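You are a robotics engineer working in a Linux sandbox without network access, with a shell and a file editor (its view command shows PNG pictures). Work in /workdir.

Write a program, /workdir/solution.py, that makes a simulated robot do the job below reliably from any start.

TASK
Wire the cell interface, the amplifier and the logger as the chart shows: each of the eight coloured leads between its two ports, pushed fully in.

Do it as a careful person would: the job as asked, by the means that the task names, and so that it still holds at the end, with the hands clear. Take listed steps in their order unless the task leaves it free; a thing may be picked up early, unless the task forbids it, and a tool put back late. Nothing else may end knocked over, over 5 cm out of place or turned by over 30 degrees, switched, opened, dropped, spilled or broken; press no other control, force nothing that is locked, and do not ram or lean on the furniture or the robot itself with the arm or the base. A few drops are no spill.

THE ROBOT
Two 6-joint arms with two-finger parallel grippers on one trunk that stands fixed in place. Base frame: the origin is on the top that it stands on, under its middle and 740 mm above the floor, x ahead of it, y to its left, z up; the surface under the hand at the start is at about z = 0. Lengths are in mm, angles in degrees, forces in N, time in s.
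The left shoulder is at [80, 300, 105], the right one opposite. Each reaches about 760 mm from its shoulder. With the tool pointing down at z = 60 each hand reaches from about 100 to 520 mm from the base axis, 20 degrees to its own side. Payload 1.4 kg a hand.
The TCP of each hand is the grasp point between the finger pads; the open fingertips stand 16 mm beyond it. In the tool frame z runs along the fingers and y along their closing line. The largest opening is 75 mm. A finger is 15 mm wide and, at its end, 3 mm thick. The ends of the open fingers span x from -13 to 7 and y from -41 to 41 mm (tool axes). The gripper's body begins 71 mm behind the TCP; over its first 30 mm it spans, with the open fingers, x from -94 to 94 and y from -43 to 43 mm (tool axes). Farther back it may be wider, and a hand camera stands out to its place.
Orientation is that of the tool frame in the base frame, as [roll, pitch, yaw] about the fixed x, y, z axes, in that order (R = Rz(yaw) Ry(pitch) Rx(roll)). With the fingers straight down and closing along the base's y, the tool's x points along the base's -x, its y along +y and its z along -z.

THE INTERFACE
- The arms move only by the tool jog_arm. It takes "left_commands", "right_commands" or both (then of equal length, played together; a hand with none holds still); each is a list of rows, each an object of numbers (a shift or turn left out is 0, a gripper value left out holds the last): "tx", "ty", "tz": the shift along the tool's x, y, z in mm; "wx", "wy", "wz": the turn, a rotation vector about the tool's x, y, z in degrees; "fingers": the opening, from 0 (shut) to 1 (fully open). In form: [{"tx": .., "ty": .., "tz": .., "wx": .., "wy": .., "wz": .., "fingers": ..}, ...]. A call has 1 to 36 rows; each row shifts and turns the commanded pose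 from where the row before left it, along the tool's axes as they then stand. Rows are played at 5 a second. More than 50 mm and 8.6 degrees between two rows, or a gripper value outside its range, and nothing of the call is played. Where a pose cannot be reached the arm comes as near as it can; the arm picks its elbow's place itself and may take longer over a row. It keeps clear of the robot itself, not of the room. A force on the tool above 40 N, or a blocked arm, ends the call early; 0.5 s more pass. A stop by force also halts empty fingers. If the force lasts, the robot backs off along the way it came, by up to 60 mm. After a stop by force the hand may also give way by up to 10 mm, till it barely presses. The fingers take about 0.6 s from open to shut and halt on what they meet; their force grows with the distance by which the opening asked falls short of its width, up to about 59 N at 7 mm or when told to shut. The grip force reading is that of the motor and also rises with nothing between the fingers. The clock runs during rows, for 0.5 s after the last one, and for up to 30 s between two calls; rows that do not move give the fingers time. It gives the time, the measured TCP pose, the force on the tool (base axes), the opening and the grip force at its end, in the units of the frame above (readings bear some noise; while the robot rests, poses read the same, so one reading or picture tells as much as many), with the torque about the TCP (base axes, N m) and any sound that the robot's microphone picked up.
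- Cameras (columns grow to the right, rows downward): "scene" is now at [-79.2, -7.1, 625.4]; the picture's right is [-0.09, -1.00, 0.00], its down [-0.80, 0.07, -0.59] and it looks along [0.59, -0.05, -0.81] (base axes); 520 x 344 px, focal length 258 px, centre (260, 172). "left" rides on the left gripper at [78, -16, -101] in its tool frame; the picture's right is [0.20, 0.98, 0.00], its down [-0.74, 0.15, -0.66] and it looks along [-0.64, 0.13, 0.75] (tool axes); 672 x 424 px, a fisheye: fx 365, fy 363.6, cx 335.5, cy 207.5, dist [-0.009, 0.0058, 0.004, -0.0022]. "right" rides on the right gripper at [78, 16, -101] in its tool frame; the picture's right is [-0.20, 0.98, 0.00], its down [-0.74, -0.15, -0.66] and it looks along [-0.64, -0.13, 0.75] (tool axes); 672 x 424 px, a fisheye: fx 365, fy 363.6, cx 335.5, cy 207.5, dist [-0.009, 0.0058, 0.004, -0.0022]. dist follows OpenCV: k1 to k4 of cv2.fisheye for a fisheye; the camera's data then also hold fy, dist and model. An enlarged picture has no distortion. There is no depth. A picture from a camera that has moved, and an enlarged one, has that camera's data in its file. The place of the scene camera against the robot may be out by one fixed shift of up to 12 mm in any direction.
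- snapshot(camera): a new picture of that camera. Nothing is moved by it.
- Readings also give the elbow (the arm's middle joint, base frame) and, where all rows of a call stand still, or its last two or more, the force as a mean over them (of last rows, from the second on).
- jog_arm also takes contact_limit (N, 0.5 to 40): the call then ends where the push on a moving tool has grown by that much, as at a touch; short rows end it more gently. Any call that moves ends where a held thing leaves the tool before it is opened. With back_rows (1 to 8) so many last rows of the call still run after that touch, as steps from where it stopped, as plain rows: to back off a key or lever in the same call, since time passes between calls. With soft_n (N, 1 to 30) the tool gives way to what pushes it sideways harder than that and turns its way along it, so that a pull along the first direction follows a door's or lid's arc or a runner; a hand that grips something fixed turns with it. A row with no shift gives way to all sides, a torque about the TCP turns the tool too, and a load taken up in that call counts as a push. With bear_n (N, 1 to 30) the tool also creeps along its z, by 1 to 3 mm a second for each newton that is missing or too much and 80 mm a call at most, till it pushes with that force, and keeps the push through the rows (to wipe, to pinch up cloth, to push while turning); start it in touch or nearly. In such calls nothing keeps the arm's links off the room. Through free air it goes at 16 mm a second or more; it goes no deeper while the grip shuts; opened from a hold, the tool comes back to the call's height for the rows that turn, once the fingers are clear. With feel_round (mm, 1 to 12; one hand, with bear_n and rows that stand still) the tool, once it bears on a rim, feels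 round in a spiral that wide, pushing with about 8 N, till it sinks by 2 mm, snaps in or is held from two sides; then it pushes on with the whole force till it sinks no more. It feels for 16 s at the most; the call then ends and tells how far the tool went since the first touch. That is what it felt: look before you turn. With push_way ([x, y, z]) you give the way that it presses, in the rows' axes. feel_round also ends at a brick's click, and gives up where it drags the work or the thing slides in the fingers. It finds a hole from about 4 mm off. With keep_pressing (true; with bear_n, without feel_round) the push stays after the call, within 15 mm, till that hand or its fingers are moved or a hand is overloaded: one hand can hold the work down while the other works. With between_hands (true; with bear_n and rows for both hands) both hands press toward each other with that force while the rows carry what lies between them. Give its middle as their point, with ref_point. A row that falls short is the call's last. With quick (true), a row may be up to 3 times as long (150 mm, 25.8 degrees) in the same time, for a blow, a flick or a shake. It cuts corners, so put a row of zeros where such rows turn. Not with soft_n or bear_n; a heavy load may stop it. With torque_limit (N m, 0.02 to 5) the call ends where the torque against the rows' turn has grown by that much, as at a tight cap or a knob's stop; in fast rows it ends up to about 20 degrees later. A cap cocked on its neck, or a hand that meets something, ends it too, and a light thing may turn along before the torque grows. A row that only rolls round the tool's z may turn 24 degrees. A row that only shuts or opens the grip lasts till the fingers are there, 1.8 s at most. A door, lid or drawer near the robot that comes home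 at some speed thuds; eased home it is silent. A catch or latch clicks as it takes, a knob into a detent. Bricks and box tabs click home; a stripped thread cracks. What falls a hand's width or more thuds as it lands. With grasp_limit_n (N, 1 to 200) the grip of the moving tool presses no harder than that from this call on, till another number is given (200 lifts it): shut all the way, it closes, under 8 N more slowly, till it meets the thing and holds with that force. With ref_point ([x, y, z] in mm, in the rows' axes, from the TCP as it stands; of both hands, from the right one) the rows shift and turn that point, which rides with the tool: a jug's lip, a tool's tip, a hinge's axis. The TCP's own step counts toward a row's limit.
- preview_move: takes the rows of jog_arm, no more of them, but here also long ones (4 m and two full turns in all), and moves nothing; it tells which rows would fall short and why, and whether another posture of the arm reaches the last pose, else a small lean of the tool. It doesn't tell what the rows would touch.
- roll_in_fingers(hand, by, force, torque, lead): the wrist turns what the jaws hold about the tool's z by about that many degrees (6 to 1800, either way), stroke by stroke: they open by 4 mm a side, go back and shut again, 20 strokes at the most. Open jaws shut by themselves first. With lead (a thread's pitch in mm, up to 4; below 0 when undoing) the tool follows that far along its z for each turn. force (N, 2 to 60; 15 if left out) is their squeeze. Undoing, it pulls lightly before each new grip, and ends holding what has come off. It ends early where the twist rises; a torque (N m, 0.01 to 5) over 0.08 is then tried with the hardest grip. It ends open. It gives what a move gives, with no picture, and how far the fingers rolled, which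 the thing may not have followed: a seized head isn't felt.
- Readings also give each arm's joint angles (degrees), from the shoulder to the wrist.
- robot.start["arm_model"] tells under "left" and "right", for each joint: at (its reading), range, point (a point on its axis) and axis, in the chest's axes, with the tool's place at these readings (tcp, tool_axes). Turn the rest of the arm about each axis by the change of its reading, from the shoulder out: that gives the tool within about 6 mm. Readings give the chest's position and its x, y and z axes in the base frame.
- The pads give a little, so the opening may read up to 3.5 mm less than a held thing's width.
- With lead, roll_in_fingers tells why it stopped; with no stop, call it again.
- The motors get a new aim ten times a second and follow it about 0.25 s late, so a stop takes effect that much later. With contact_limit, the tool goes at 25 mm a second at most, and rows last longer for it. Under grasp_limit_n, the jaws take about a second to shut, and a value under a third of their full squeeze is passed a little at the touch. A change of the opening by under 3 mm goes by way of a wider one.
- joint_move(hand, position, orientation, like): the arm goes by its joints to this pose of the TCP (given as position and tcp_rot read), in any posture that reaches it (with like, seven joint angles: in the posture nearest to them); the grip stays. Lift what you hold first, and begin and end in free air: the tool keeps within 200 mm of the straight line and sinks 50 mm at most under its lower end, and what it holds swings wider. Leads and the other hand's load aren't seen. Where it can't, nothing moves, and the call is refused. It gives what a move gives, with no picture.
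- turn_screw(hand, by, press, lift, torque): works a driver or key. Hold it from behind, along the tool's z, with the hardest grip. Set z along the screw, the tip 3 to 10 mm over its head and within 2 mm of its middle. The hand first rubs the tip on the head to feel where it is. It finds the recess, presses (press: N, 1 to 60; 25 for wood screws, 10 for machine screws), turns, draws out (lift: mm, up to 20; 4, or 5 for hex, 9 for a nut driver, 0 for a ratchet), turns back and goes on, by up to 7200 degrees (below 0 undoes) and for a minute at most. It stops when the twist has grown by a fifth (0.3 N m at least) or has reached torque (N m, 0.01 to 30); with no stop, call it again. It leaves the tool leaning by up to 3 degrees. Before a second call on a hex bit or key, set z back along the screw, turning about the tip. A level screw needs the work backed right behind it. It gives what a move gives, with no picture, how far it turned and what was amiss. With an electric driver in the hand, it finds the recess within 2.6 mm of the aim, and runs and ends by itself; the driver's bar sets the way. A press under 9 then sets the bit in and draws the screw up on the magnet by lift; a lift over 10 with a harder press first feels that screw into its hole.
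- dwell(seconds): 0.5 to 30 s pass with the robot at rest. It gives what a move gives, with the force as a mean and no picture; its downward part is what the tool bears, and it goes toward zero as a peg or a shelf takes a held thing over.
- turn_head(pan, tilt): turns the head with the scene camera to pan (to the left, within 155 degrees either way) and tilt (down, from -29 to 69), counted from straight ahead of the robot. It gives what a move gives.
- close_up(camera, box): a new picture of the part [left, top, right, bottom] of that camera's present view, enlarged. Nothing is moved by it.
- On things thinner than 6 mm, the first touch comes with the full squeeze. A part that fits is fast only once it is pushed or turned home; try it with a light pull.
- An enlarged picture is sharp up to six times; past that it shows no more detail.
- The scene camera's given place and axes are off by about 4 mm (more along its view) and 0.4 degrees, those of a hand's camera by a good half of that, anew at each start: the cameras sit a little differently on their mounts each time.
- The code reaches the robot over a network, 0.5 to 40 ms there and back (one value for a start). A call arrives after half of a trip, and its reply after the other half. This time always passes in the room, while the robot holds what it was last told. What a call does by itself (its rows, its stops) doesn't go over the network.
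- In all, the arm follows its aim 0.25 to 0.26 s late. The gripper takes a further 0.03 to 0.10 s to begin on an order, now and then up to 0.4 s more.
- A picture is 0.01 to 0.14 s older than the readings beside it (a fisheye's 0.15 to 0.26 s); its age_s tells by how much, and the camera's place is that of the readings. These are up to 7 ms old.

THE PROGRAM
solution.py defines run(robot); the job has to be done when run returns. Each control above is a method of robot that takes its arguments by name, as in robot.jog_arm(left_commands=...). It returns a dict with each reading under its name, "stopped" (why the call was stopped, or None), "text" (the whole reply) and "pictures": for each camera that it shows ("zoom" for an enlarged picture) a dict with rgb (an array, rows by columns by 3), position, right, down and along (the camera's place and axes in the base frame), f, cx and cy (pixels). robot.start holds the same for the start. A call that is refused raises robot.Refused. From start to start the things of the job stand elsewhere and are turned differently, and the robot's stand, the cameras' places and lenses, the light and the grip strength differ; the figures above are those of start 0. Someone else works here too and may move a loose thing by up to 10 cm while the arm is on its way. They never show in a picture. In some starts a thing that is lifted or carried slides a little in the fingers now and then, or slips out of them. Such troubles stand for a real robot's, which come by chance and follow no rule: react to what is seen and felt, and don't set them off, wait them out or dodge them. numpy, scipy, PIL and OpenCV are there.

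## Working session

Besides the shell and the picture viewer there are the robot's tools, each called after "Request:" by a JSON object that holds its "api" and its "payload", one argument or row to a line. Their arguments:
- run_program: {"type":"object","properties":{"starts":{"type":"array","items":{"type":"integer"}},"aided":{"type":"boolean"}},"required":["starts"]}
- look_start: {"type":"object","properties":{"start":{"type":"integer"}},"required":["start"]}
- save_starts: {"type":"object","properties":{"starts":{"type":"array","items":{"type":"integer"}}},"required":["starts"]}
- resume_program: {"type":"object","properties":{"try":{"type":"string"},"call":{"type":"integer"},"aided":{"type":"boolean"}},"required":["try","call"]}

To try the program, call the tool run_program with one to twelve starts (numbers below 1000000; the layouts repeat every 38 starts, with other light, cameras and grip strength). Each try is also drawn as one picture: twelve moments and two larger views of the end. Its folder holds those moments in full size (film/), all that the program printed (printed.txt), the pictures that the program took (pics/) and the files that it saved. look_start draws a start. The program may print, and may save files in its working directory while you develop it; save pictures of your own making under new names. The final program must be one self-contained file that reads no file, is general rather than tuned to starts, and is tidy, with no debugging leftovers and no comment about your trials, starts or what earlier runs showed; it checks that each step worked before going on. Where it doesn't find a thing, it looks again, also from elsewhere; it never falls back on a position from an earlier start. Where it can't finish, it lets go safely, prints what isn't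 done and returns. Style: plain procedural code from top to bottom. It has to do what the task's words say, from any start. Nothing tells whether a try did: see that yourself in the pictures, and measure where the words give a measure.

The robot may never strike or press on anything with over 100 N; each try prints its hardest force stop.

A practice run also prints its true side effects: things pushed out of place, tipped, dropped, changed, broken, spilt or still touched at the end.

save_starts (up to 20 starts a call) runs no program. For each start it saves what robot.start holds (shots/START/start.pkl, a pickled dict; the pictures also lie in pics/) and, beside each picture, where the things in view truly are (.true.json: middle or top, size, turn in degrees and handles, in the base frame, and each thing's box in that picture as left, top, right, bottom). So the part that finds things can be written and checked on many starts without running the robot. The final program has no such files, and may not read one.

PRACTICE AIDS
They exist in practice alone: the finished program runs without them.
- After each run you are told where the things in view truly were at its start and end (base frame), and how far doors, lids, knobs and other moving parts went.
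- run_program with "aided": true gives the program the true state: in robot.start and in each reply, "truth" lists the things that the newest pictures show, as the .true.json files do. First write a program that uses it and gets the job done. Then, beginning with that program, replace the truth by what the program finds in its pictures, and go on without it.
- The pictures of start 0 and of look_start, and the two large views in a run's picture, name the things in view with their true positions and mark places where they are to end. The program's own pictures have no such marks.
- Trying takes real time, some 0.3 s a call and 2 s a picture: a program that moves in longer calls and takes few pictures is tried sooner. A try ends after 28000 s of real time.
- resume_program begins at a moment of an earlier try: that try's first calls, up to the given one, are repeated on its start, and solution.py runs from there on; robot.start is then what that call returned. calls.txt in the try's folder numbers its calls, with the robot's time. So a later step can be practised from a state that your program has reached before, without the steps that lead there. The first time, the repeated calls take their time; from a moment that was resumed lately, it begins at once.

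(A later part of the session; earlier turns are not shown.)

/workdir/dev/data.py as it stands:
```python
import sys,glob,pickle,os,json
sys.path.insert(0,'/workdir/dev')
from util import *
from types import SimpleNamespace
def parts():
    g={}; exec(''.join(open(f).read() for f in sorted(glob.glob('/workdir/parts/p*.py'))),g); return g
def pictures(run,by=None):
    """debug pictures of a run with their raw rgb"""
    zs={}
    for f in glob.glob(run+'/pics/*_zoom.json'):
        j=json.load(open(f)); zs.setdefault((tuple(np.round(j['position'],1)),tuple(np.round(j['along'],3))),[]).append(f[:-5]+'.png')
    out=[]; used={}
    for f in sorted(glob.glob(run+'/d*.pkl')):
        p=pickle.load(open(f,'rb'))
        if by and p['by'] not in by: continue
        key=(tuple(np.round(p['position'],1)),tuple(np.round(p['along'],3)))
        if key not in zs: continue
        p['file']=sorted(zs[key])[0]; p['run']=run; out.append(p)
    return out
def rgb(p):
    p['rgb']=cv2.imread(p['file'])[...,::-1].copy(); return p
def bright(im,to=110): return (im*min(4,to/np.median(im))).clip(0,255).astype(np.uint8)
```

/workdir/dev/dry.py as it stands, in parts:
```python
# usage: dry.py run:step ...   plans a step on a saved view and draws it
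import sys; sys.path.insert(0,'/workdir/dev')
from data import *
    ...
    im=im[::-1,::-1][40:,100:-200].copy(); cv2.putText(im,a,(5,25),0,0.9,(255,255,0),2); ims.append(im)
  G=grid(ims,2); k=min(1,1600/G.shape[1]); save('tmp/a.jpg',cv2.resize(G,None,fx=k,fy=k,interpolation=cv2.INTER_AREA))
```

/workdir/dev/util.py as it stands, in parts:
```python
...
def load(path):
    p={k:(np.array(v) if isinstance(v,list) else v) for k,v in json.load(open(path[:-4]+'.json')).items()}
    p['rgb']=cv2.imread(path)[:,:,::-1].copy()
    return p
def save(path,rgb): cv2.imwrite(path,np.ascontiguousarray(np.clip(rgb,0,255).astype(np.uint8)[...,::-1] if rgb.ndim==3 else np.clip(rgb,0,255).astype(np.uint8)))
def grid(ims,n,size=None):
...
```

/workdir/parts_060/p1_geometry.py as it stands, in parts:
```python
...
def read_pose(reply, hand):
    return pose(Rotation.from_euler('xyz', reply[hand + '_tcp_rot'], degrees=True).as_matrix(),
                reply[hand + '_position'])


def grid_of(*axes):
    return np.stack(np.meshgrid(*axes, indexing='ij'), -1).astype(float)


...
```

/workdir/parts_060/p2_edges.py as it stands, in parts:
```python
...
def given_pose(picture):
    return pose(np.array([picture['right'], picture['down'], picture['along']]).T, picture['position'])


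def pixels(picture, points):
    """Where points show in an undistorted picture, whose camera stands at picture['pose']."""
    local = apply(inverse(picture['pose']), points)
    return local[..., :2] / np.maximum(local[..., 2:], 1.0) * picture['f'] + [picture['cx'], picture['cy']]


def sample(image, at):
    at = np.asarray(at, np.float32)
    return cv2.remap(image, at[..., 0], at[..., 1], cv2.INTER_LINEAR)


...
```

Request:
{"api": "run_program", "payload": {
  "starts": [1094,1074,1064,1069,1071,1076,1079,1083,1085,1088,1092,1097]
}}

```text
start 1094: the program ran to its end; ended at 1150 s after 792 calls; force stops 0; side effects: none; picture: runs/060_start1094/film.png
truly, at the start (base frame, mm): yellow lead middle [99.0, 87.0, 3.0]; yellow plug middle [147.0, 263.0, 7.0], turned -91.0 degrees; yellow plug middle [50.0, -89.0, 7.0], turned -127.0 degrees; purple lead middle [194.0, 190.0, 3.0]; purple plug middle [202.0, 8.0, 7.0], turned -109.0 degrees; white lead middle [248.0, 199.0, 3.0]; white plug middle [237.0, 382.0, 7.0], turned -66.0 degrees; white plug middle [257.0, 17.0, 7.0], turned -102.0 degrees; red lead middle [297.0, 201.0, 3.0]; red plug middle [281.0, 382.0, 7.0], turned -68.0 degrees; red plug middle [311.0, 19.0, 7.0], turned -105.0 degrees; green lead middle [153.0, -370.0, 3.0]; green plug middle [144.0, -188.0, 7.0], turned -67.0 degrees; green plug middle [160.0, -552.0, 7.0], turned -103.0 degrees; black lead middle [201.0, -295.0, 3.0]; black plug middle [184.0, -113.0, 7.0], turned -64.0 degrees
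truly, at the end (base frame, mm): yellow lead middle [274.0, -6.0, 35.0]; yellow plug middle [348.0, -133.0, 42.0], turned -15.0 degrees; yellow plug middle [349.0, 121.0, 42.0], turned -166.0 degrees; purple lead middle [263.0, -71.0, 24.0]; purple plug middle [348.0, -165.0, 42.0], turned 97.0 degrees; purple plug middle [349.0, 25.0, 42.0], turned -129.0 degrees; white lead middle [251.0, -279.0, 20.0]; white plug middle [336.0, -330.0, 41.0], turned 13.0 degrees; white plug middle [348.0, -229.0, 42.0], turned -176.0 degrees; red lead middle [274.0, 58.0, 23.0]; red plug middle [349.0, 185.0, 42.0], turned -36.0 degrees; red plug middle [349.0, -69.0, 42.0], turned 162.0 degrees; green lead middle [259.0, -6.0, 21.0]; green plug middle [348.0, 89.0, 42.0], turned 54.0 degrees; green plug middle [349.0, -101.0, 42.0], turned 172.0 degrees; black lead middle [252.0, -311.0, 20.0]
all eight leads are fully in

start 1074: the program ran to its end; ended at 975 s after 693 calls; force stops 0; side effects: none; picture: runs/060_start1074/film.png
truly, at the start (base frame, mm): yellow lead middle [142.0, 107.0, 3.0]; yellow plug middle [172.0, 287.0, 7.0], turned -85.0 degrees; yellow plug middle [110.0, -73.0, 7.0], turned -121.0 degrees; purple lead middle [207.0, 121.0, 3.0]; purple plug middle [212.0, 304.0, 7.0], turned -78.0 degrees; purple plug middle [200.0, -61.0, 7.0], turned -113.0 degrees; white lead middle [248.0, 80.0, 3.0]; white plug middle [246.0, 262.0, 7.0], turned -68.0 degrees; white plug middle [249.0, -103.0, 7.0], turned -105.0 degrees; red lead middle [314.0, 128.0, 3.0]; red plug middle [342.0, 309.0, 7.0], turned -82.0 degrees; red plug middle [285.0, -52.0, 7.0], turned -119.0 degrees; green lead middle [157.0, -289.0, 3.0]; green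 plug middle [161.0, -106.0, 7.0], turned -70.0 degrees; green plug middle [152.0, -471.0, 7.0], turned -107.0 degrees; black lead middle [211.0, -373.0, 3.0]
truly, at the end (base frame, mm): yellow lead middle [274.0, -57.0, 38.0]; yellow plug middle [349.0, -183.0, 42.0], turned -131.0 degrees; yellow plug middle [349.0, 71.0, 42.0], turned -84.0 degrees; purple lead middle [261.0, -122.0, 25.0]; purple plug middle [348.0, -215.0, 42.0], turned 77.0 degrees; purple plug middle [349.0, -25.0, 42.0], turned -103.0 degrees; white lead middle [241.0, -326.0, 21.0]; white plug middle [348.0, -279.0, 42.0], turned 37.0 degrees; white plug middle [334.0, -380.0, 42.0], turned -172.0 degrees; red lead middle [272.0, 8.0, 28.0]; red plug middle [349.0, 135.0, 42.0], turned -73.0 degrees; red plug middle [349.0, -119.0, 42.0], turned 146.0 degrees; green lead middle [258.0, -56.0, 24.0]; green plug middle [349.0, 39.0, 42.0], turned 41.0 degrees; green plug middle [349.0, -151.0, 42.0], turned -139.0 degrees; black lead middle [250.0, -360.0, 24.0]
all eight leads are fully in

start 1064: the program ran to its end; ended at 1068 s after 763 calls; force stops 0; side effects: none; picture: runs/060_start1064/film.png
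truly, at the start (base frame, mm): yellow lead middle [206.0, 156.0, 3.0]; yellow plug middle [223.0, 339.0, 7.0], turned -78.0 degrees; yellow plug middle [185.0, -25.0, 7.0], turned -112.0 degrees; purple lead middle [151.0, 73.0, 3.0]; purple plug middle [172.0, 256.0, 7.0], turned 147.0 degrees; purple plug middle [141.0, -110.0, 7.0], turned -177.0 degrees; white lead middle [290.0, 229.0, 3.0]; white plug middle [293.0, 412.0, 7.0], turned -70.0 degrees; white plug middle [286.0, 47.0, 7.0], turned -106.0 degrees; red lead middle [341.0, 196.0, 3.0]; red plug middle [351.0, 378.0, 7.0], turned -76.0 degrees; red plug middle [329.0, 14.0, 7.0], turned -113.0 degrees; green lead middle [174.0, -290.0, 3.0]; green plug middle [184.0, -107.0, 7.0], turned -72.0 degrees; green plug middle [163.0, -471.0, 7.0], turned -109.0 degrees; black lead middle [306.0, -171.0, 6.0]
truly, at the end (base frame, mm): yellow lead middle [310.0, 38.0, 25.0]; yellow plug middle [373.0, 170.0, 42.0], turned -21.0 degrees; yellow plug middle [399.0, -83.0, 42.0], turned 156.0 degrees; purple lead middle [299.0, -27.0, 33.0]; purple plug middle [398.0, -115.0, 42.0], turned 56.0 degrees; purple plug middle [384.0, 75.0, 42.0], turned 174.0 degrees; white lead middle [306.0, -226.0, 26.0]; white plug middle [399.0, -273.0, 42.0], turned -3.0 degrees; white plug middle [399.0, -179.0, 42.0], turned -140.0 degrees; red lead middle [317.0, 104.0, 23.0]; red plug middle [399.0, -19.0, 42.0], turned 33.0 degrees; red plug middle [367.0, 234.0, 42.0], turned 129.0 degrees; green lead middle [303.0, 37.0, 27.0]; green plug middle [398.0, -51.0, 42.0], turned -12.0 degrees; green plug middle [377.0, 139.0, 42.0], turned -113.0 degrees; black lead middle [298.0, -261.0, 21.0]
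all eight leads are fully in

start 1069: the program ran to its end; ended at 1330 s after 931 calls; force stops 0; side effects: none; picture: runs/060_start1069/film.png
truly, at the start (base frame, mm): yellow lead middle [201.0, 197.0, 3.0]; yellow plug middle [229.0, 378.0, 7.0], turned -85.0 degrees; yellow plug middle [171.0, 17.0, 7.0], turned -120.0 degrees; purple lead middle [264.0, 343.0, 3.0]; purple plug middle [271.0, 526.0, 7.0], turned -78.0 degrees; purple plug middle [255.0, 161.0, 7.0], turned -114.0 degrees; white lead middle [382.0, 245.0, 5.0]; white plug middle [401.0, 428.0, 7.0], turned -85.0 degrees; white plug middle [386.0, 63.0, 7.0], turned 57.0 degrees; red lead middle [356.0, 324.0, 3.0]; red plug middle [354.0, 506.0, 7.0], turned -72.0 degrees; red plug middle [355.0, 141.0, 7.0], turned 106.0 degrees; green lead middle [234.0, -296.0, 3.0]; green plug middle [226.0, -110.0, 7.0], turned -9.0 degrees; green plug middle [305.0, -466.0, 7.0], turned -141.0 degrees; black lead middle [213.0, -117.0, 3.0]
truly, at the end (base frame, mm): yellow lead middle [320.0, 142.0, 35.0]; yellow plug middle [399.0, 271.0, 42.0], turned 62.0 degrees; yellow plug middle [399.0, 17.0, 42.0], turned -33.0 degrees; purple lead middle [327.0, 56.0, 24.0]; purple plug middle [399.0, 175.0, 42.0], turned 84.0 degrees; purple plug middle [398.0, -15.0, 42.0], turned -104.0 degrees; white lead middle [302.0, -139.0, 24.0]; white plug middle [398.0, -172.0, 42.0], turned 85.0 degrees; white plug middle [398.0, -79.0, 42.0], turned -113.0 degrees; red lead middle [324.0, 209.0, 25.0]; red plug middle [399.0, 335.0, 42.0], turned -53.0 degrees; red plug middle [398.0, 81.0, 42.0], turned 117.0 degrees; green lead middle [331.0, 137.0, 42.0]; green plug middle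 [399.0, 239.0, 42.0], turned 54.0 degrees; green plug middle [399.0, 49.0, 42.0], turned 90.0 degrees; black lead middle [297.0, -160.0, 22.0]
red lead: something is under the fingers
red lead: something is under the fingers
red lead: something is under the fingers
all eight leads are fully in

start 1071: the program ran to its end; ended at 1266 s after 872 calls; force stops 0; side effects: none; picture: runs/060_start1071/film.png
truly, at the start (base frame, mm): yellow lead middle [177.0, 141.0, 6.0]; yellow plug middle [189.0, 324.0, 7.0], turned -30.0 degrees; yellow plug middle [151.0, -39.0, 7.0], turned -178.0 degrees; purple lead middle [214.0, 220.0, 3.0]; purple plug middle [260.0, 397.0, 7.0], turned -89.0 degrees; purple plug middle [167.0, 44.0, 7.0], turned 98.0 degrees; white lead middle [305.0, 210.0, 3.0]; white plug middle [304.0, 393.0, 7.0], turned -69.0 degrees; white plug middle [304.0, 28.0, 7.0], turned -106.0 degrees; red lead middle [387.0, 198.0, 3.0]; red plug middle [439.0, 374.0, 7.0], turned -86.0 degrees; red plug middle [348.0, 20.0, 7.0], turned -127.0 degrees; green lead middle [193.0, -300.0, 3.0]; green plug middle [161.0, -118.0, 7.0], turned -62.0 degrees; green plug middle [195.0, -481.0, 7.0], turned -84.0 degrees; black lead middle [225.0, -189.0, 6.0]
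truly, at the end (base frame, mm): yellow lead middle [326.0, 44.0, 30.0]; yellow plug middle [399.0, -83.0, 42.0], turned 52.0 degrees; yellow plug middle [399.0, 171.0, 42.0], turned -156.0 degrees; purple lead middle [311.0, -19.0, 23.0]; purple plug middle [399.0, -115.0, 42.0], turned 86.0 degrees; purple plug middle [399.0, 75.0, 42.0], turned -103.0 degrees; white lead middle [305.0, -227.0, 28.0]; white plug middle [399.0, -273.0, 42.0], turned 46.0 degrees; white plug middle [398.0, -179.0, 42.0], turned -126.0 degrees; red lead middle [322.0, 107.0, 22.0]; red plug middle [399.0, 235.0, 42.0], turned -2.0 degrees; red plug middle [399.0, -19.0, 42.0], turned -100.0 degrees; green lead middle [311.0, 47.0, 34.0]; green plug middle [398.0, -51.0, 42.0], turned -28.0 degrees; green plug middle [399.0, 139.0, 42.0], turned -72.0 degrees; black lead middle [298.0, -262.0, 22.0]
all eight leads are fully in

start 1076: the program ran to its end; ended at 1060 s after 756 calls; force stops 0; side effects: none; picture: runs/060_start1076/film.png
truly, at the start (base frame, mm): yellow lead middle [213.0, 328.0, 6.0]; yellow plug middle [215.0, 508.0, 7.0], turned -24.0 degrees; yellow plug middle [195.0, 152.0, 7.0], turned -106.0 degrees; purple lead middle [243.0, 263.0, 3.0]; purple plug middle [249.0, 447.0, 7.0], turned 39.0 degrees; purple plug middle [221.0, 79.0, 7.0], turned 171.0 degrees; white lead middle [294.0, 293.0, 3.0]; white plug middle [285.0, 476.0, 7.0], turned -66.0 degrees; white plug middle [302.0, 111.0, 7.0], turned -103.0 degrees; red lead middle [221.0, 267.0, 5.0]; red plug middle [263.0, 92.0, 7.0], turned -93.0 degrees; green lead middle [270.0, -269.0, 3.0]; green plug middle [213.0, -96.0, 7.0], turned -51.0 degrees; green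 plug middle [325.0, -443.0, 7.0], turned -87.0 degrees; black lead middle [173.0, -112.0, 3.0]; black plug middle [190.0, 70.0, 7.0], turned -75.0 degrees
truly, at the end (base frame, mm): yellow lead middle [330.0, 150.0, 35.0]; yellow plug middle [399.0, 271.0, 42.0], turned 81.0 degrees; yellow plug middle [398.0, 17.0, 42.0], turned -127.0 degrees; purple lead middle [318.0, 72.0, 42.0]; purple plug middle [399.0, 175.0, 42.0], turned -107.0 degrees; purple plug middle [399.0, -15.0, 42.0], turned -91.0 degrees; white lead middle [308.0, -128.0, 19.0]; white plug middle [398.0, -173.0, 42.0], turned 8.0 degrees; white plug middle [398.0, -79.0, 42.0], turned -157.0 degrees; red lead middle [319.0, 208.0, 40.0]; red plug middle [399.0, 81.0, 42.0], turned -90.0 degrees; red plug middle [399.0, 335.0, 42.0], turned -90.0 degrees; green lead middle [318.0, 158.0, 25.0]; green plug middle [399.0, 239.0, 42.0], turned -85.0 degrees; green plug middle [399.0, 49.0, 42.0], turned 101.0 degrees; black lead middle [297.0, -160.0, 22.0]
all eight leads are fully in

start 1079: the program ran to its end; ended at 1061 s after 760 calls; force stops 0; side effects: none; picture: runs/060_start1079/film.png
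truly, at the start (base frame, mm): yellow lead middle [118.0, 19.0, 3.0]; yellow plug middle [120.0, 202.0, 7.0], turned -77.0 degrees; yellow plug middle [115.0, -163.0, 7.0], turned -112.0 degrees; purple lead middle [213.0, 102.0, 3.0]; purple plug middle [173.0, 281.0, 7.0], turned -64.0 degrees; purple plug middle [251.0, -76.0, 7.0], turned -99.0 degrees; white lead middle [303.0, 115.0, 3.0]; white plug middle [290.0, 297.0, 7.0], turned -65.0 degrees; white plug middle [314.0, -67.0, 7.0], turned -102.0 degrees; red lead middle [356.0, 97.0, 3.0]; red plug middle [335.0, 278.0, 7.0], turned -67.0 degrees; red plug middle [375.0, -85.0, 7.0], turned -104.0 degrees; green lead middle [288.0, -462.0, 4.0]; green plug middle [245.0, -289.0, 7.0], turned -67.0 degrees; green plug middle [325.0, -639.0, 7.0], turned -127.0 degrees; black lead middle [201.0, -365.0, 3.0]
truly, at the end (base frame, mm): yellow lead middle [308.0, -57.0, 40.0]; yellow plug middle [399.0, -183.0, 42.0], turned 11.0 degrees; yellow plug middle [373.0, 77.0, 42.0], turned -166.0 degrees; purple lead middle [300.0, -115.0, 34.0]; purple plug middle [398.0, -215.0, 42.0], turned -56.0 degrees; purple plug middle [384.0, -18.0, 42.0], turned -158.0 degrees; white lead middle [300.0, -313.0, 20.0]; white plug middle [384.0, -369.0, 42.0], turned 28.0 degrees; white plug middle [398.0, -279.0, 42.0], turned -117.0 degrees; red lead middle [311.0, 5.0, 21.0]; red plug middle [366.0, 141.0, 42.0], turned -8.0 degrees; red plug middle [399.0, -119.0, 42.0], turned -138.0 degrees; green lead middle [305.0, -58.0, 23.0]; green plug middle [399.0, -151.0, 42.0], turned -44.0 degrees; black lead middle [287.0, -339.0, 22.0]; black plug middle [399.0, -311.0, 42.0], turned 19.0 degrees
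red lead: something is under the fingers
all eight leads are fully in

start 1083: the program ran to its end; ended at 1023 s after 730 calls; force stops 0; side effects: none; picture: runs/060_start1083/film.png
truly, at the start (base frame, mm): yellow lead middle [147.0, 151.0, 3.0]; yellow plug middle [196.0, 327.0, 7.0], turned -90.0 degrees; yellow plug middle [96.0, -24.0, 7.0], turned -127.0 degrees; purple lead middle [207.0, 211.0, 3.0]; purple plug middle [255.0, 387.0, 7.0], turned -91.0 degrees; purple plug middle [157.0, 35.0, 7.0], turned -127.0 degrees; white lead middle [306.0, 243.0, 3.0]; white plug middle [309.0, 425.0, 7.0], turned -70.0 degrees; white plug middle [302.0, 61.0, 7.0], turned -107.0 degrees; red lead middle [363.0, 91.0, 3.0]; red plug middle [341.0, 272.0, 7.0], turned -66.0 degrees; red plug middle [383.0, -91.0, 7.0], turned -103.0 degrees; green lead middle [148.0, -245.0, 3.0]; green plug middle [155.0, -62.0, 7.0], turned -71.0 degrees; black lead middle [194.0, -211.0, 3.0]; black plug middle [204.0, -29.0, 7.0], turned -72.0 degrees
truly, at the end (base frame, mm): yellow lead middle [326.0, 44.0, 30.0]; yellow plug middle [398.0, -83.0, 42.0], turned -12.0 degrees; yellow plug middle [399.0, 171.0, 42.0], turned 177.0 degrees; purple lead middle [318.0, -36.0, 28.0]; purple plug middle [399.0, 75.0, 42.0], turned 52.0 degrees; purple plug middle [399.0, -115.0, 42.0], turned -87.0 degrees; white lead middle [308.0, -228.0, 20.0]; white plug middle [398.0, -273.0, 42.0], turned 9.0 degrees; white plug middle [399.0, -179.0, 42.0], turned -125.0 degrees; red lead middle [331.0, 107.0, 18.0]; red plug middle [399.0, -19.0, 42.0], turned 9.0 degrees; red plug middle [399.0, 235.0, 42.0], turned 124.0 degrees; green lead middle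 [308.0, 43.0, 21.0]; green plug middle [399.0, 139.0, 42.0], turned 66.0 degrees; green plug middle [398.0, -51.0, 42.0], turned -170.0 degrees; black lead middle [297.0, -260.0, 22.0]
all eight leads are fully in

start 1085: the program ran to its end; ended at 1075 s after 754 calls; force stops 0; side effects: none; picture: runs/060_start1085/film.png
truly, at the start (base frame, mm): yellow lead middle [209.0, 165.0, 3.0]; yellow plug middle [190.0, 347.0, 7.0], turned -76.0 degrees; yellow plug middle [226.0, -17.0, 7.0], turned -103.0 degrees; purple lead middle [255.0, 214.0, 3.0]; purple plug middle [244.0, 399.0, 7.0], turned 174.0 degrees; purple plug middle [261.0, 30.0, 7.0], turned 142.0 degrees; white lead middle [243.0, 210.0, 5.0]; white plug middle [295.0, 383.0, 7.0], turned -164.0 degrees; white plug middle [180.0, 40.0, 7.0], turned -111.0 degrees; red lead middle [341.0, 184.0, 3.0]; red plug middle [335.0, 366.0, 7.0], turned -71.0 degrees; red plug middle [344.0, 2.0, 7.0], turned -108.0 degrees; green lead middle [190.0, -218.0, 3.0]; green plug middle [162.0, -37.0, 7.0], turned -59.0 degrees; green plug middle [217.0, -398.0, 7.0], turned -98.0 degrees; black lead middle [260.0, -327.0, 4.0]
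truly, at the end (base frame, mm): yellow lead middle [323.0, 37.0, 25.0]; yellow plug middle [399.0, -83.0, 42.0], turned 48.0 degrees; yellow plug middle [384.0, 172.0, 42.0], turned -155.0 degrees; purple lead middle [308.0, -31.0, 27.0]; purple plug middle [383.0, 76.0, 42.0], turned 76.0 degrees; purple plug middle [398.0, -115.0, 42.0], turned -135.0 degrees; white lead middle [305.0, -214.0, 23.0]; white plug middle [396.0, -276.0, 42.0], turned -11.0 degrees; white plug middle [398.0, -179.0, 42.0], turned -154.0 degrees; red lead middle [321.0, 106.0, 24.0]; red plug middle [399.0, -19.0, 42.0], turned 60.0 degrees; red plug middle [385.0, 236.0, 42.0], turned 119.0 degrees; green lead middle [299.0, 41.0, 30.0]; green plug middle [384.0, 140.0, 42.0], turned 120.0 degrees; green plug middle [398.0, -51.0, 42.0], turned -172.0 degrees; black lead middle [299.0, -241.0, 22.0]
all eight leads are fully in

start 1088: the program ran to its end; ended at 1137 s after 813 calls; force stops 0; side effects: none; picture: runs/060_start1088/film.png
truly, at the start (base frame, mm): yellow lead middle [168.0, 84.0, 3.0]; yellow plug middle [220.0, 259.0, 7.0], turned -93.0 degrees; yellow plug middle [115.0, -90.0, 7.0], turned -128.0 degrees; purple lead middle [263.0, 142.0, 3.0]; purple plug middle [265.0, 324.0, 7.0], turned -77.0 degrees; purple plug middle [258.0, -41.0, 7.0], turned -112.0 degrees; white lead middle [308.0, 140.0, 3.0]; white plug middle [305.0, 323.0, 7.0], turned -68.0 degrees; white plug middle [308.0, -42.0, 7.0], turned -105.0 degrees; red lead middle [424.0, 194.0, 3.0]; red plug middle [492.0, 363.0, 7.0], turned -90.0 degrees; red plug middle [373.0, 18.0, 7.0], turned -127.0 degrees; green lead middle [193.0, -336.0, 3.0]; green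 plug middle [203.0, -154.0, 7.0], turned -72.0 degrees; green plug middle [181.0, -518.0, 7.0], turned -109.0 degrees; black lead middle [267.0, -348.0, 4.0]
truly, at the end (base frame, mm): yellow lead middle [320.0, -6.0, 32.0]; yellow plug middle [398.0, 121.0, 42.0], turned 39.0 degrees; yellow plug middle [398.0, -133.0, 42.0], turned 166.0 degrees; purple lead middle [317.0, -84.0, 26.0]; purple plug middle [398.0, 25.0, 42.0], turned 69.0 degrees; purple plug middle [399.0, -165.0, 42.0], turned -122.0 degrees; white lead middle [295.0, -270.0, 22.0]; white plug middle [372.0, -322.0, 42.0], turned 17.0 degrees; white plug middle [399.0, -229.0, 42.0], turned -127.0 degrees; red lead middle [332.0, 57.0, 18.0]; red plug middle [399.0, -69.0, 42.0], turned -6.0 degrees; red plug middle [399.0, 185.0, 42.0], turned 95.0 degrees; green lead middle [314.0, -7.0, 25.0]; green plug middle [399.0, -101.0, 42.0], turned -25.0 degrees; green plug middle [398.0, 89.0, 42.0], turned -105.0 degrees; black lead middle [290.0, -295.0, 24.0]
white lead: something is under the fingers
all eight leads are fully in

start 1092: the program ran to its end; ended at 1119 s after 779 calls; force stops 0; side effects: none; picture: runs/060_start1092/film.png
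truly, at the start (base frame, mm): yellow lead middle [178.0, 241.0, 3.0]; yellow plug middle [202.0, 421.0, 7.0], turned -87.0 degrees; yellow plug middle [162.0, 59.0, 7.0], turned -116.0 degrees; purple lead middle [208.0, 128.0, 3.0]; purple plug middle [262.0, 302.0, 7.0], turned -100.0 degrees; purple plug middle [150.0, -45.0, 7.0], turned -130.0 degrees; white lead middle [283.0, 212.0, 3.0]; white plug middle [288.0, 395.0, 7.0], turned -71.0 degrees; white plug middle [276.0, 30.0, 7.0], turned -107.0 degrees; red lead middle [343.0, 259.0, 3.0]; red plug middle [341.0, 441.0, 7.0], turned -73.0 degrees; red plug middle [343.0, 76.0, 7.0], turned -110.0 degrees; green lead middle [219.0, -181.0, 3.0]; green plug middle [222.0, 2.0, 7.0], turned -70.0 degrees; green plug middle [214.0, -363.0, 7.0], turned -107.0 degrees; black lead middle [297.0, -304.0, 5.0]
truly, at the end (base frame, mm): yellow lead middle [316.0, 89.0, 37.0]; yellow plug middle [382.0, 219.0, 42.0], turned -8.0 degrees; yellow plug middle [399.0, -33.0, 42.0], turned 52.0 degrees; purple lead middle [319.0, 6.0, 24.0]; purple plug middle [395.0, 124.0, 42.0], turned 70.0 degrees; purple plug middle [399.0, -65.0, 42.0], turned 172.0 degrees; white lead middle [300.0, -179.0, 26.0]; white plug middle [399.0, -223.0, 42.0], turned -3.0 degrees; white plug middle [399.0, -129.0, 42.0], turned 171.0 degrees; red lead middle [324.0, 140.0, 22.0]; red plug middle [373.0, 283.0, 42.0], turned 98.0 degrees; red plug middle [399.0, 31.0, 42.0], turned 93.0 degrees; green lead middle [305.0, 87.0, 23.0]; green plug middle [398.0, -1.0, 42.0], turned 6.0 degrees; green plug middle [386.0, 188.0, 42.0], turned -99.0 degrees; black lead middle [298.0, -212.0, 22.0]
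all eight leads are fully in

start 1097: the program ran to its end; ended at 1103 s after 767 calls; force stops 0; side effects: none; picture: runs/060_start1097/film.png
truly, at the start (base frame, mm): yellow lead middle [102.0, 42.0, 3.0]; yellow plug middle [127.0, 223.0, 7.0], turned -84.0 degrees; yellow plug middle [76.0, -138.0, 7.0], turned -119.0 degrees; purple lead middle [255.0, 90.0, 3.0]; purple plug middle [239.0, 272.0, 7.0], turned -71.0 degrees; purple plug middle [270.0, -91.0, 7.0], turned -106.0 degrees; white lead middle [309.0, 121.0, 3.0]; white plug middle [309.0, 304.0, 7.0], turned -69.0 degrees; white plug middle [307.0, -61.0, 7.0], turned -106.0 degrees; red lead middle [406.0, 122.0, 3.0]; red plug middle [444.0, 300.0, 7.0], turned -84.0 degrees; red plug middle [370.0, -57.0, 7.0], turned -123.0 degrees; green lead middle [181.0, -337.0, 3.0]; green plug middle [216.0, -158.0, 7.0], turned -80.0 degrees; green plug middle [145.0, -516.0, 7.0], turned -117.0 degrees; black lead middle [363.0, -493.0, 3.0]
truly, at the end (base frame, mm): yellow lead middle [329.0, -65.0, 35.0]; yellow plug middle [399.0, -183.0, 42.0], turned 137.0 degrees; yellow plug middle [399.0, 71.0, 42.0], turned 90.0 degrees; purple lead middle [308.0, -119.0, 26.0]; purple plug middle [399.0, -215.0, 42.0], turned -71.0 degrees; purple plug middle [399.0, -25.0, 42.0], turned 85.0 degrees; white lead middle [297.0, -331.0, 22.0]; white plug middle [398.0, -279.0, 42.0], turned 28.0 degrees; white plug middle [397.0, -380.0, 42.0], turned -167.0 degrees; red lead middle [328.0, 8.0, 23.0]; red plug middle [399.0, -119.0, 42.0], turned 21.0 degrees; red plug middle [399.0, 135.0, 42.0], turned 117.0 degrees; green lead middle [308.0, -58.0, 25.0]; green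 plug middle [399.0, 39.0, 42.0], turned 34.0 degrees; green plug middle [399.0, -151.0, 42.0], turned -163.0 degrees; black lead middle [308.0, -363.0, 19.0]
orange lead: the plug sits badly in the fingers
all eight leads are fully in
```

```bash
cd /workdir; ls runs/060_start1094/film runs/060_start1094 | head -40; ls runs/060_start1094/pics | tail -5; cmp solution.py tmp/solution_060.py && echo same
```

```text
runs/060_start1094:
calls.txt
film
film.png
pics
printed.txt
solution.py

runs/060_start1094/film:
00_0s.png
01_51s.png
02_109s.png
03_175s.png
04_263s.png
05_391s.png
06_545s.png
07_654s.png
08_759s.png
09_869s.png
10_1026s.png
11_1150s.png
834_zoom.png
836_zoom.json
836_zoom.png
838_zoom.json
838_zoom.png
same
```

View /workdir/runs/060_start1094/film.png

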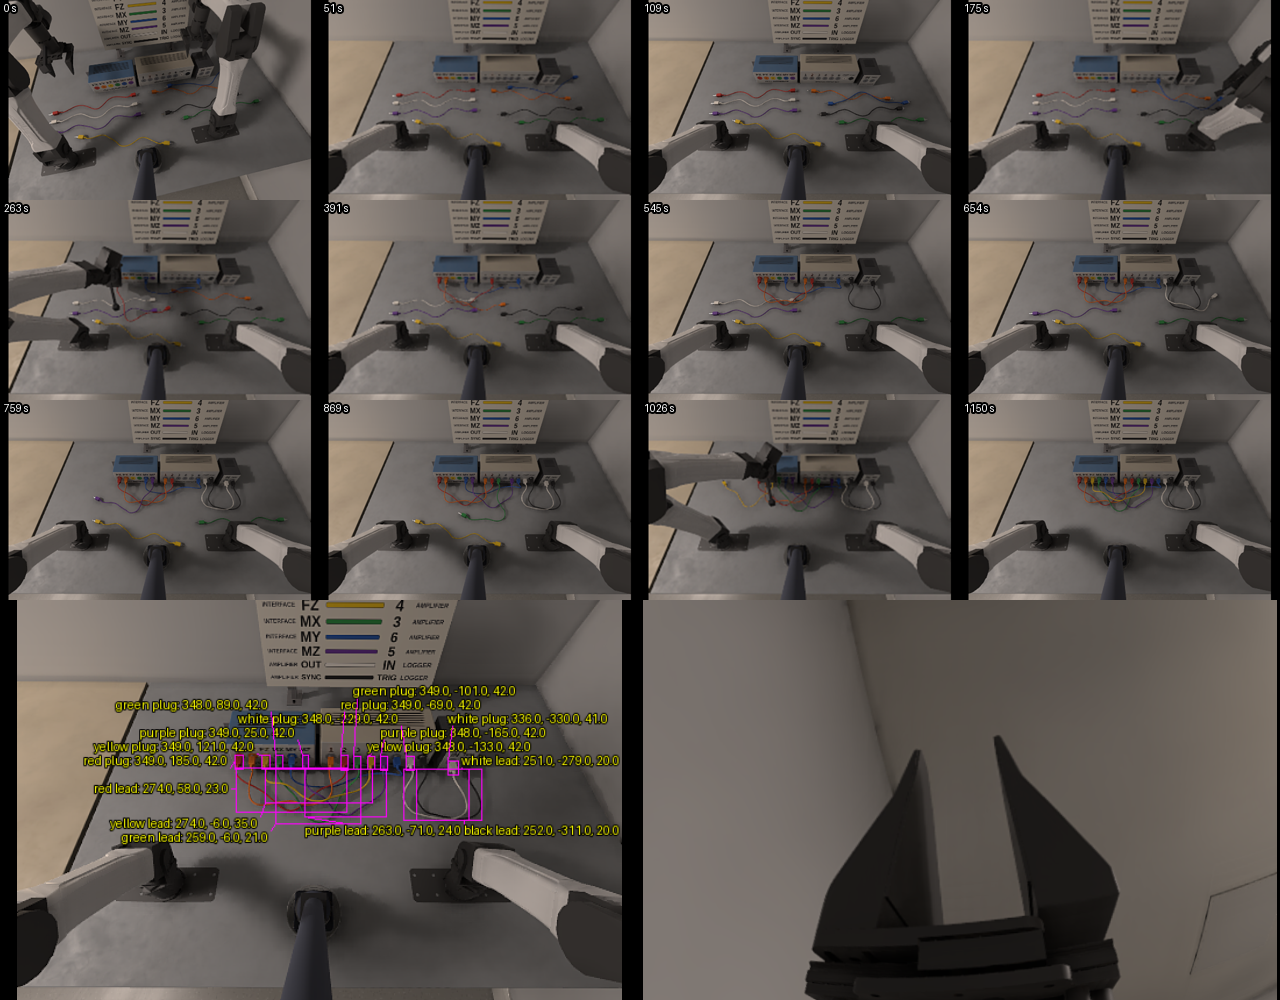

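```bash
cd /workdir && cat > tmp/fin.py <<'E'
import sys; sys.path.insert(0,'/workdir/dev')
from dry import *
tag=sys.argv[1]; I=[]; C=[]
for run in sorted(glob.glob('runs/%s_*'%tag)):
    fs=sorted(glob.glob(run+'/pics/*_zoom.json'),key=lambda f:int(os.path.basename(f).split('_')[0]))
    J=[(f,json.load(open(f))) for f in fs]; head=[(f,j) for f,j in J if j['position'][2]>560 and j['position'][0]<0]
    last=int(os.path.basename(head[-1][0]).split('_')[0]); tiles=[(f,j) for f,j in head if int(os.path.basename(f).split('_')[0])>last-12]
    G=grid_of(np.arange(480,200,-0.8),np.arange(400,-460,-0.8),[41])[:,:,0]; out=np.zeros((*G.shape[:2],3),np.uint8)
    for f,j in tiles:
        im=cv2.imread(f[:-5]+'.png')[...,::-1].copy(); j['pose']=given_pose(j); at=pixels(j,G)
        ok=(at>1).all(-1)&(at<np.array(im.shape[1::-1])-2).all(-1); out[ok]=sample(im,at)[ok]
    out=bright(out).copy(); cv2.putText(out,run[9:],(5,335),0,0.9,(255,255,0),2); I.append(out)
save('tmp/a.jpg',grid(I[:6],2)[:,:]); save('tmp/b.jpg',grid(I[6:],2))
E
python tmp/fin.py 060
```

```text
(no output)
```

View /workdir/tmp/a.jpg

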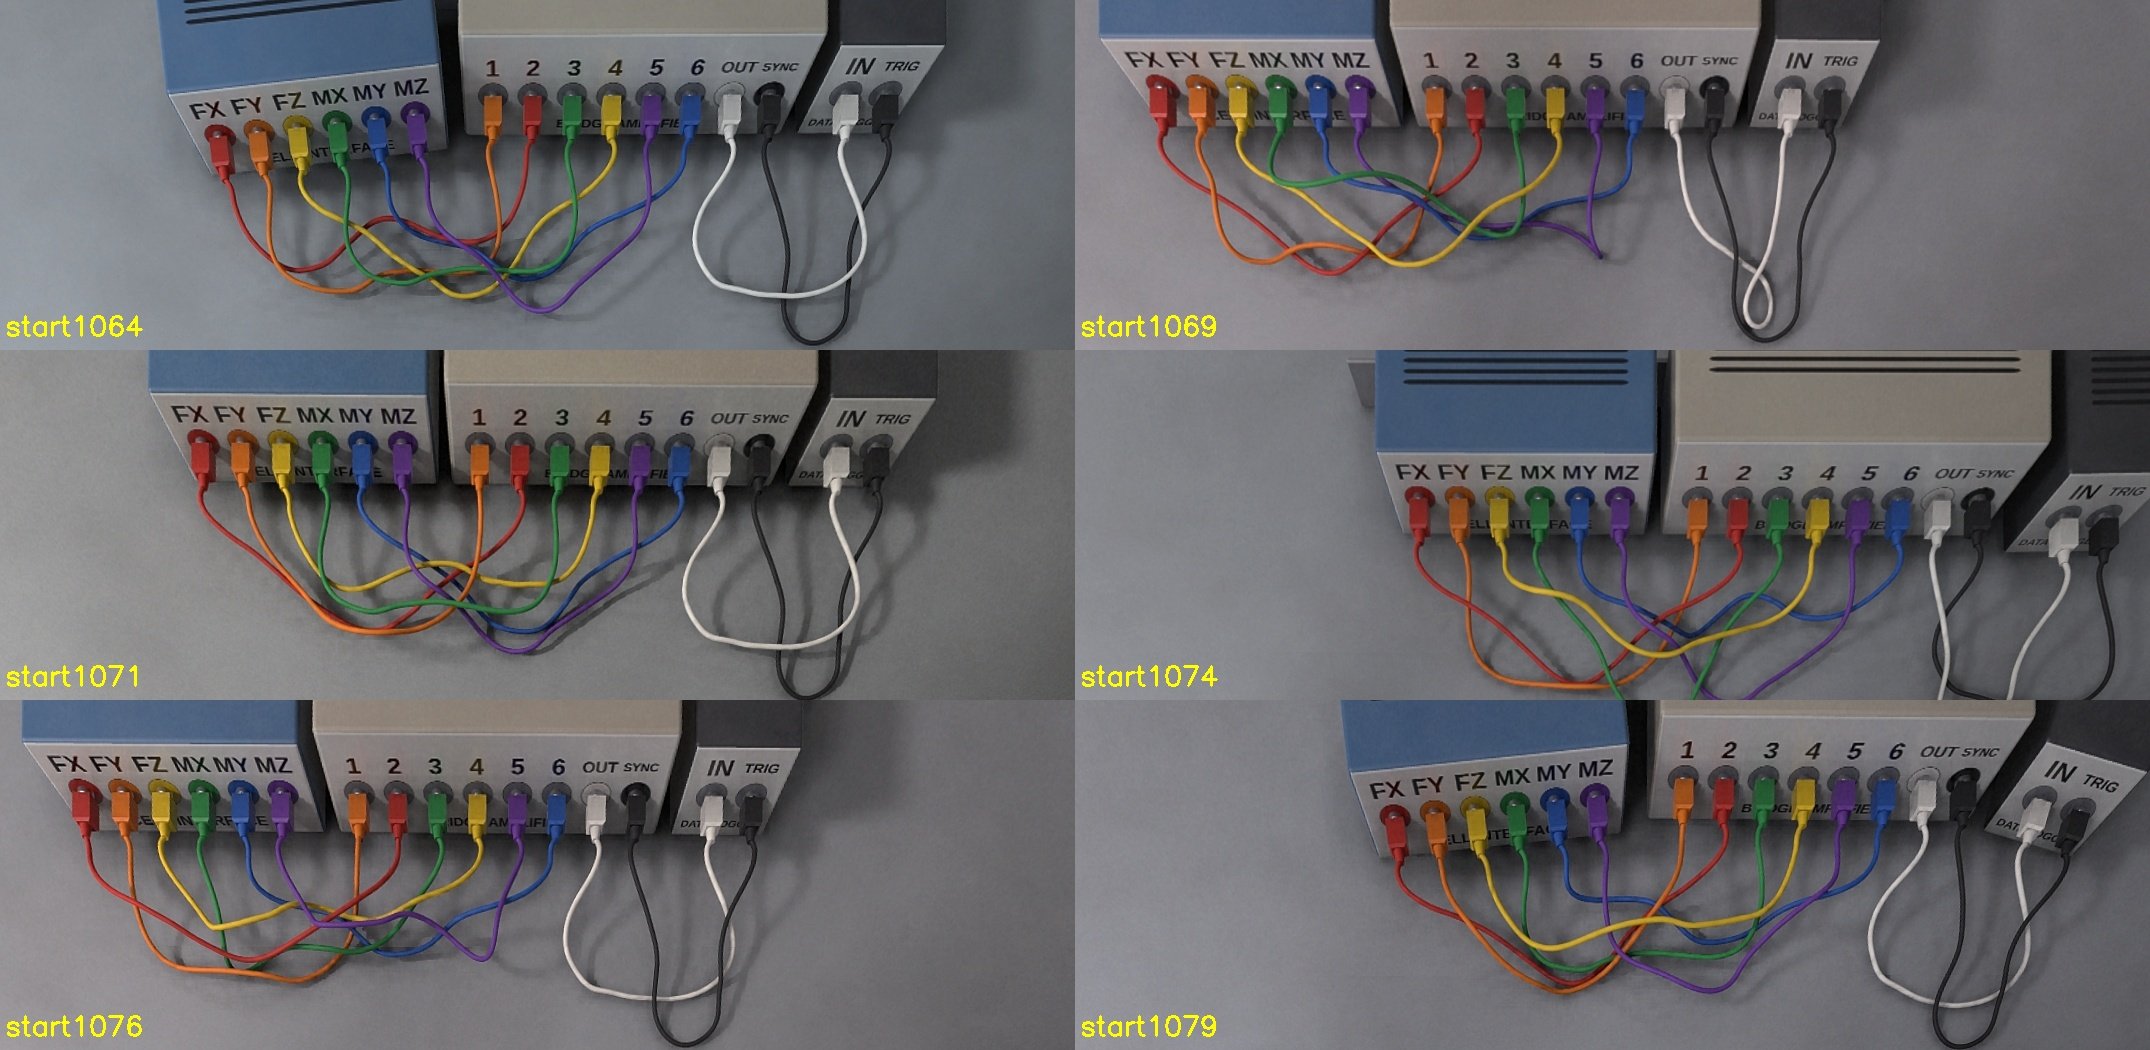

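View /workdir/tmp/b.jpg

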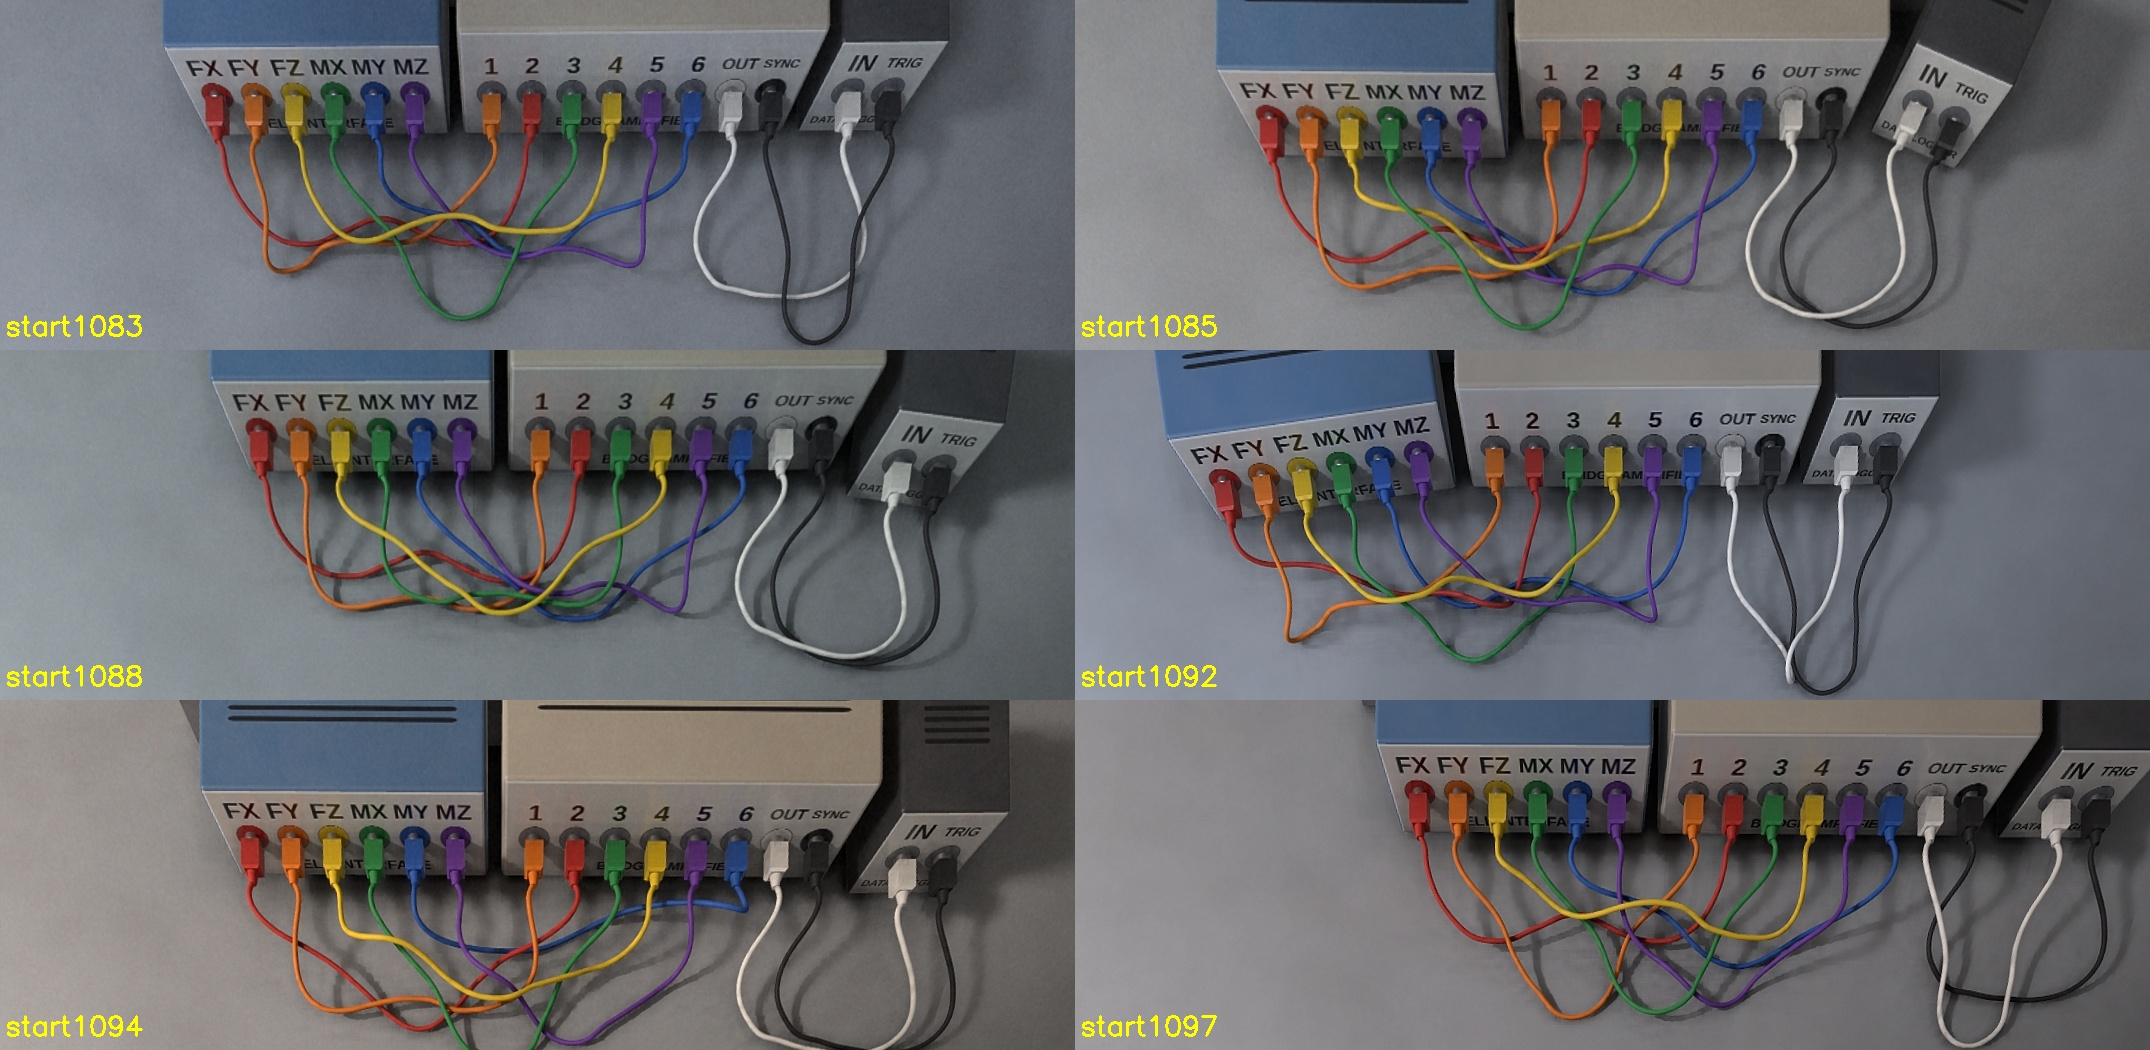

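```bash
cd /workdir && head -c 600 runs/060_start1085/calls.txt; echo; for r in runs/060_*; do echo -n "$(grep -c snap $r/calls.txt) "; done; echo; python - <<'E'
import sys; sys.path.insert(0,'/workdir/dev')
from dry import *
I=[]
for run in sorted(glob.glob('runs/060_*')):
    fs=sorted(glob.glob(run+'/film/*.png')); pair=[]
    for f in (fs[0],fs[1],fs[-1]):
        im=cv2.imread(f)[...,::-1]; h,w=im.shape[:2]
        if f is fs[0]: continue
        pair.append(bright(im[:int(h*0.6),int(w*0.27):int(w*0.84)]))
    im=cv2.resize(np.hstack(pair),None,fx=1.1,fy=1.1,interpolation=cv2.INTER_CUBIC); cv2.putText(im,run[14:],(5,20),0,0.7,(255,255,0),2); I.append(im)
save('tmp/a.jpg',grid(I,3))
I=[]
for run in sorted(glob.glob('runs/060_*')):
    fs=sorted(glob.glob(run+'/pics/*_zoom.json'),key=lambda f:int(os.path.basename(f).split('_')[0]))[-16:]
    for f in fs:
        im=cv2.imread(f[:-5]+'.png')[...,::-1]; h,w=im.shape[:2]
        I.append(cv2.resize(bright(im[h//2-130:h//2+110,w//2-110:w//2+110]),(121,132),interpolation=cv2.INTER_AREA))
save('tmp/b.jpg',grid(I,16))
E
```

```text
1 3.8 s jog_arm
2 3.8 s close_up
3 6.2 s jog_arm
4 9.9 s jog_arm
5 9.9 s close_up
6 12.3 s jog_arm
7 13.3 s turn_head
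8 13.4 s snapshot
9 13.4 s close_up
10 13.4 s close_up
11 13.4 s close_up
12 13.5 s close_up
13 13.5 s close_up
14 13.6 s close_up
15 13.6 s close_up
16 13.6 s close_up
17 23.4 s jog_arm
18 23.4 s close_up
19 25.6 s jog_arm
20 25.6 s close_up
21 28.2 s jog_arm
22 28.2 s close_up
23 31.5 s jog_arm
24 31.5 s close_up
25 38.0 s jog_arm
26 42.5 s jog_arm
27 42.6 s close_up
28 45.4 s jog_arm
29 45.4 s close_up
30 47.5 s jog_arm
31 47.5 s close_up
32 49.6 s jog_arm
33 49.6 s close_up
20 25 24 18 20 20 19 20 21 21 21 21 
```

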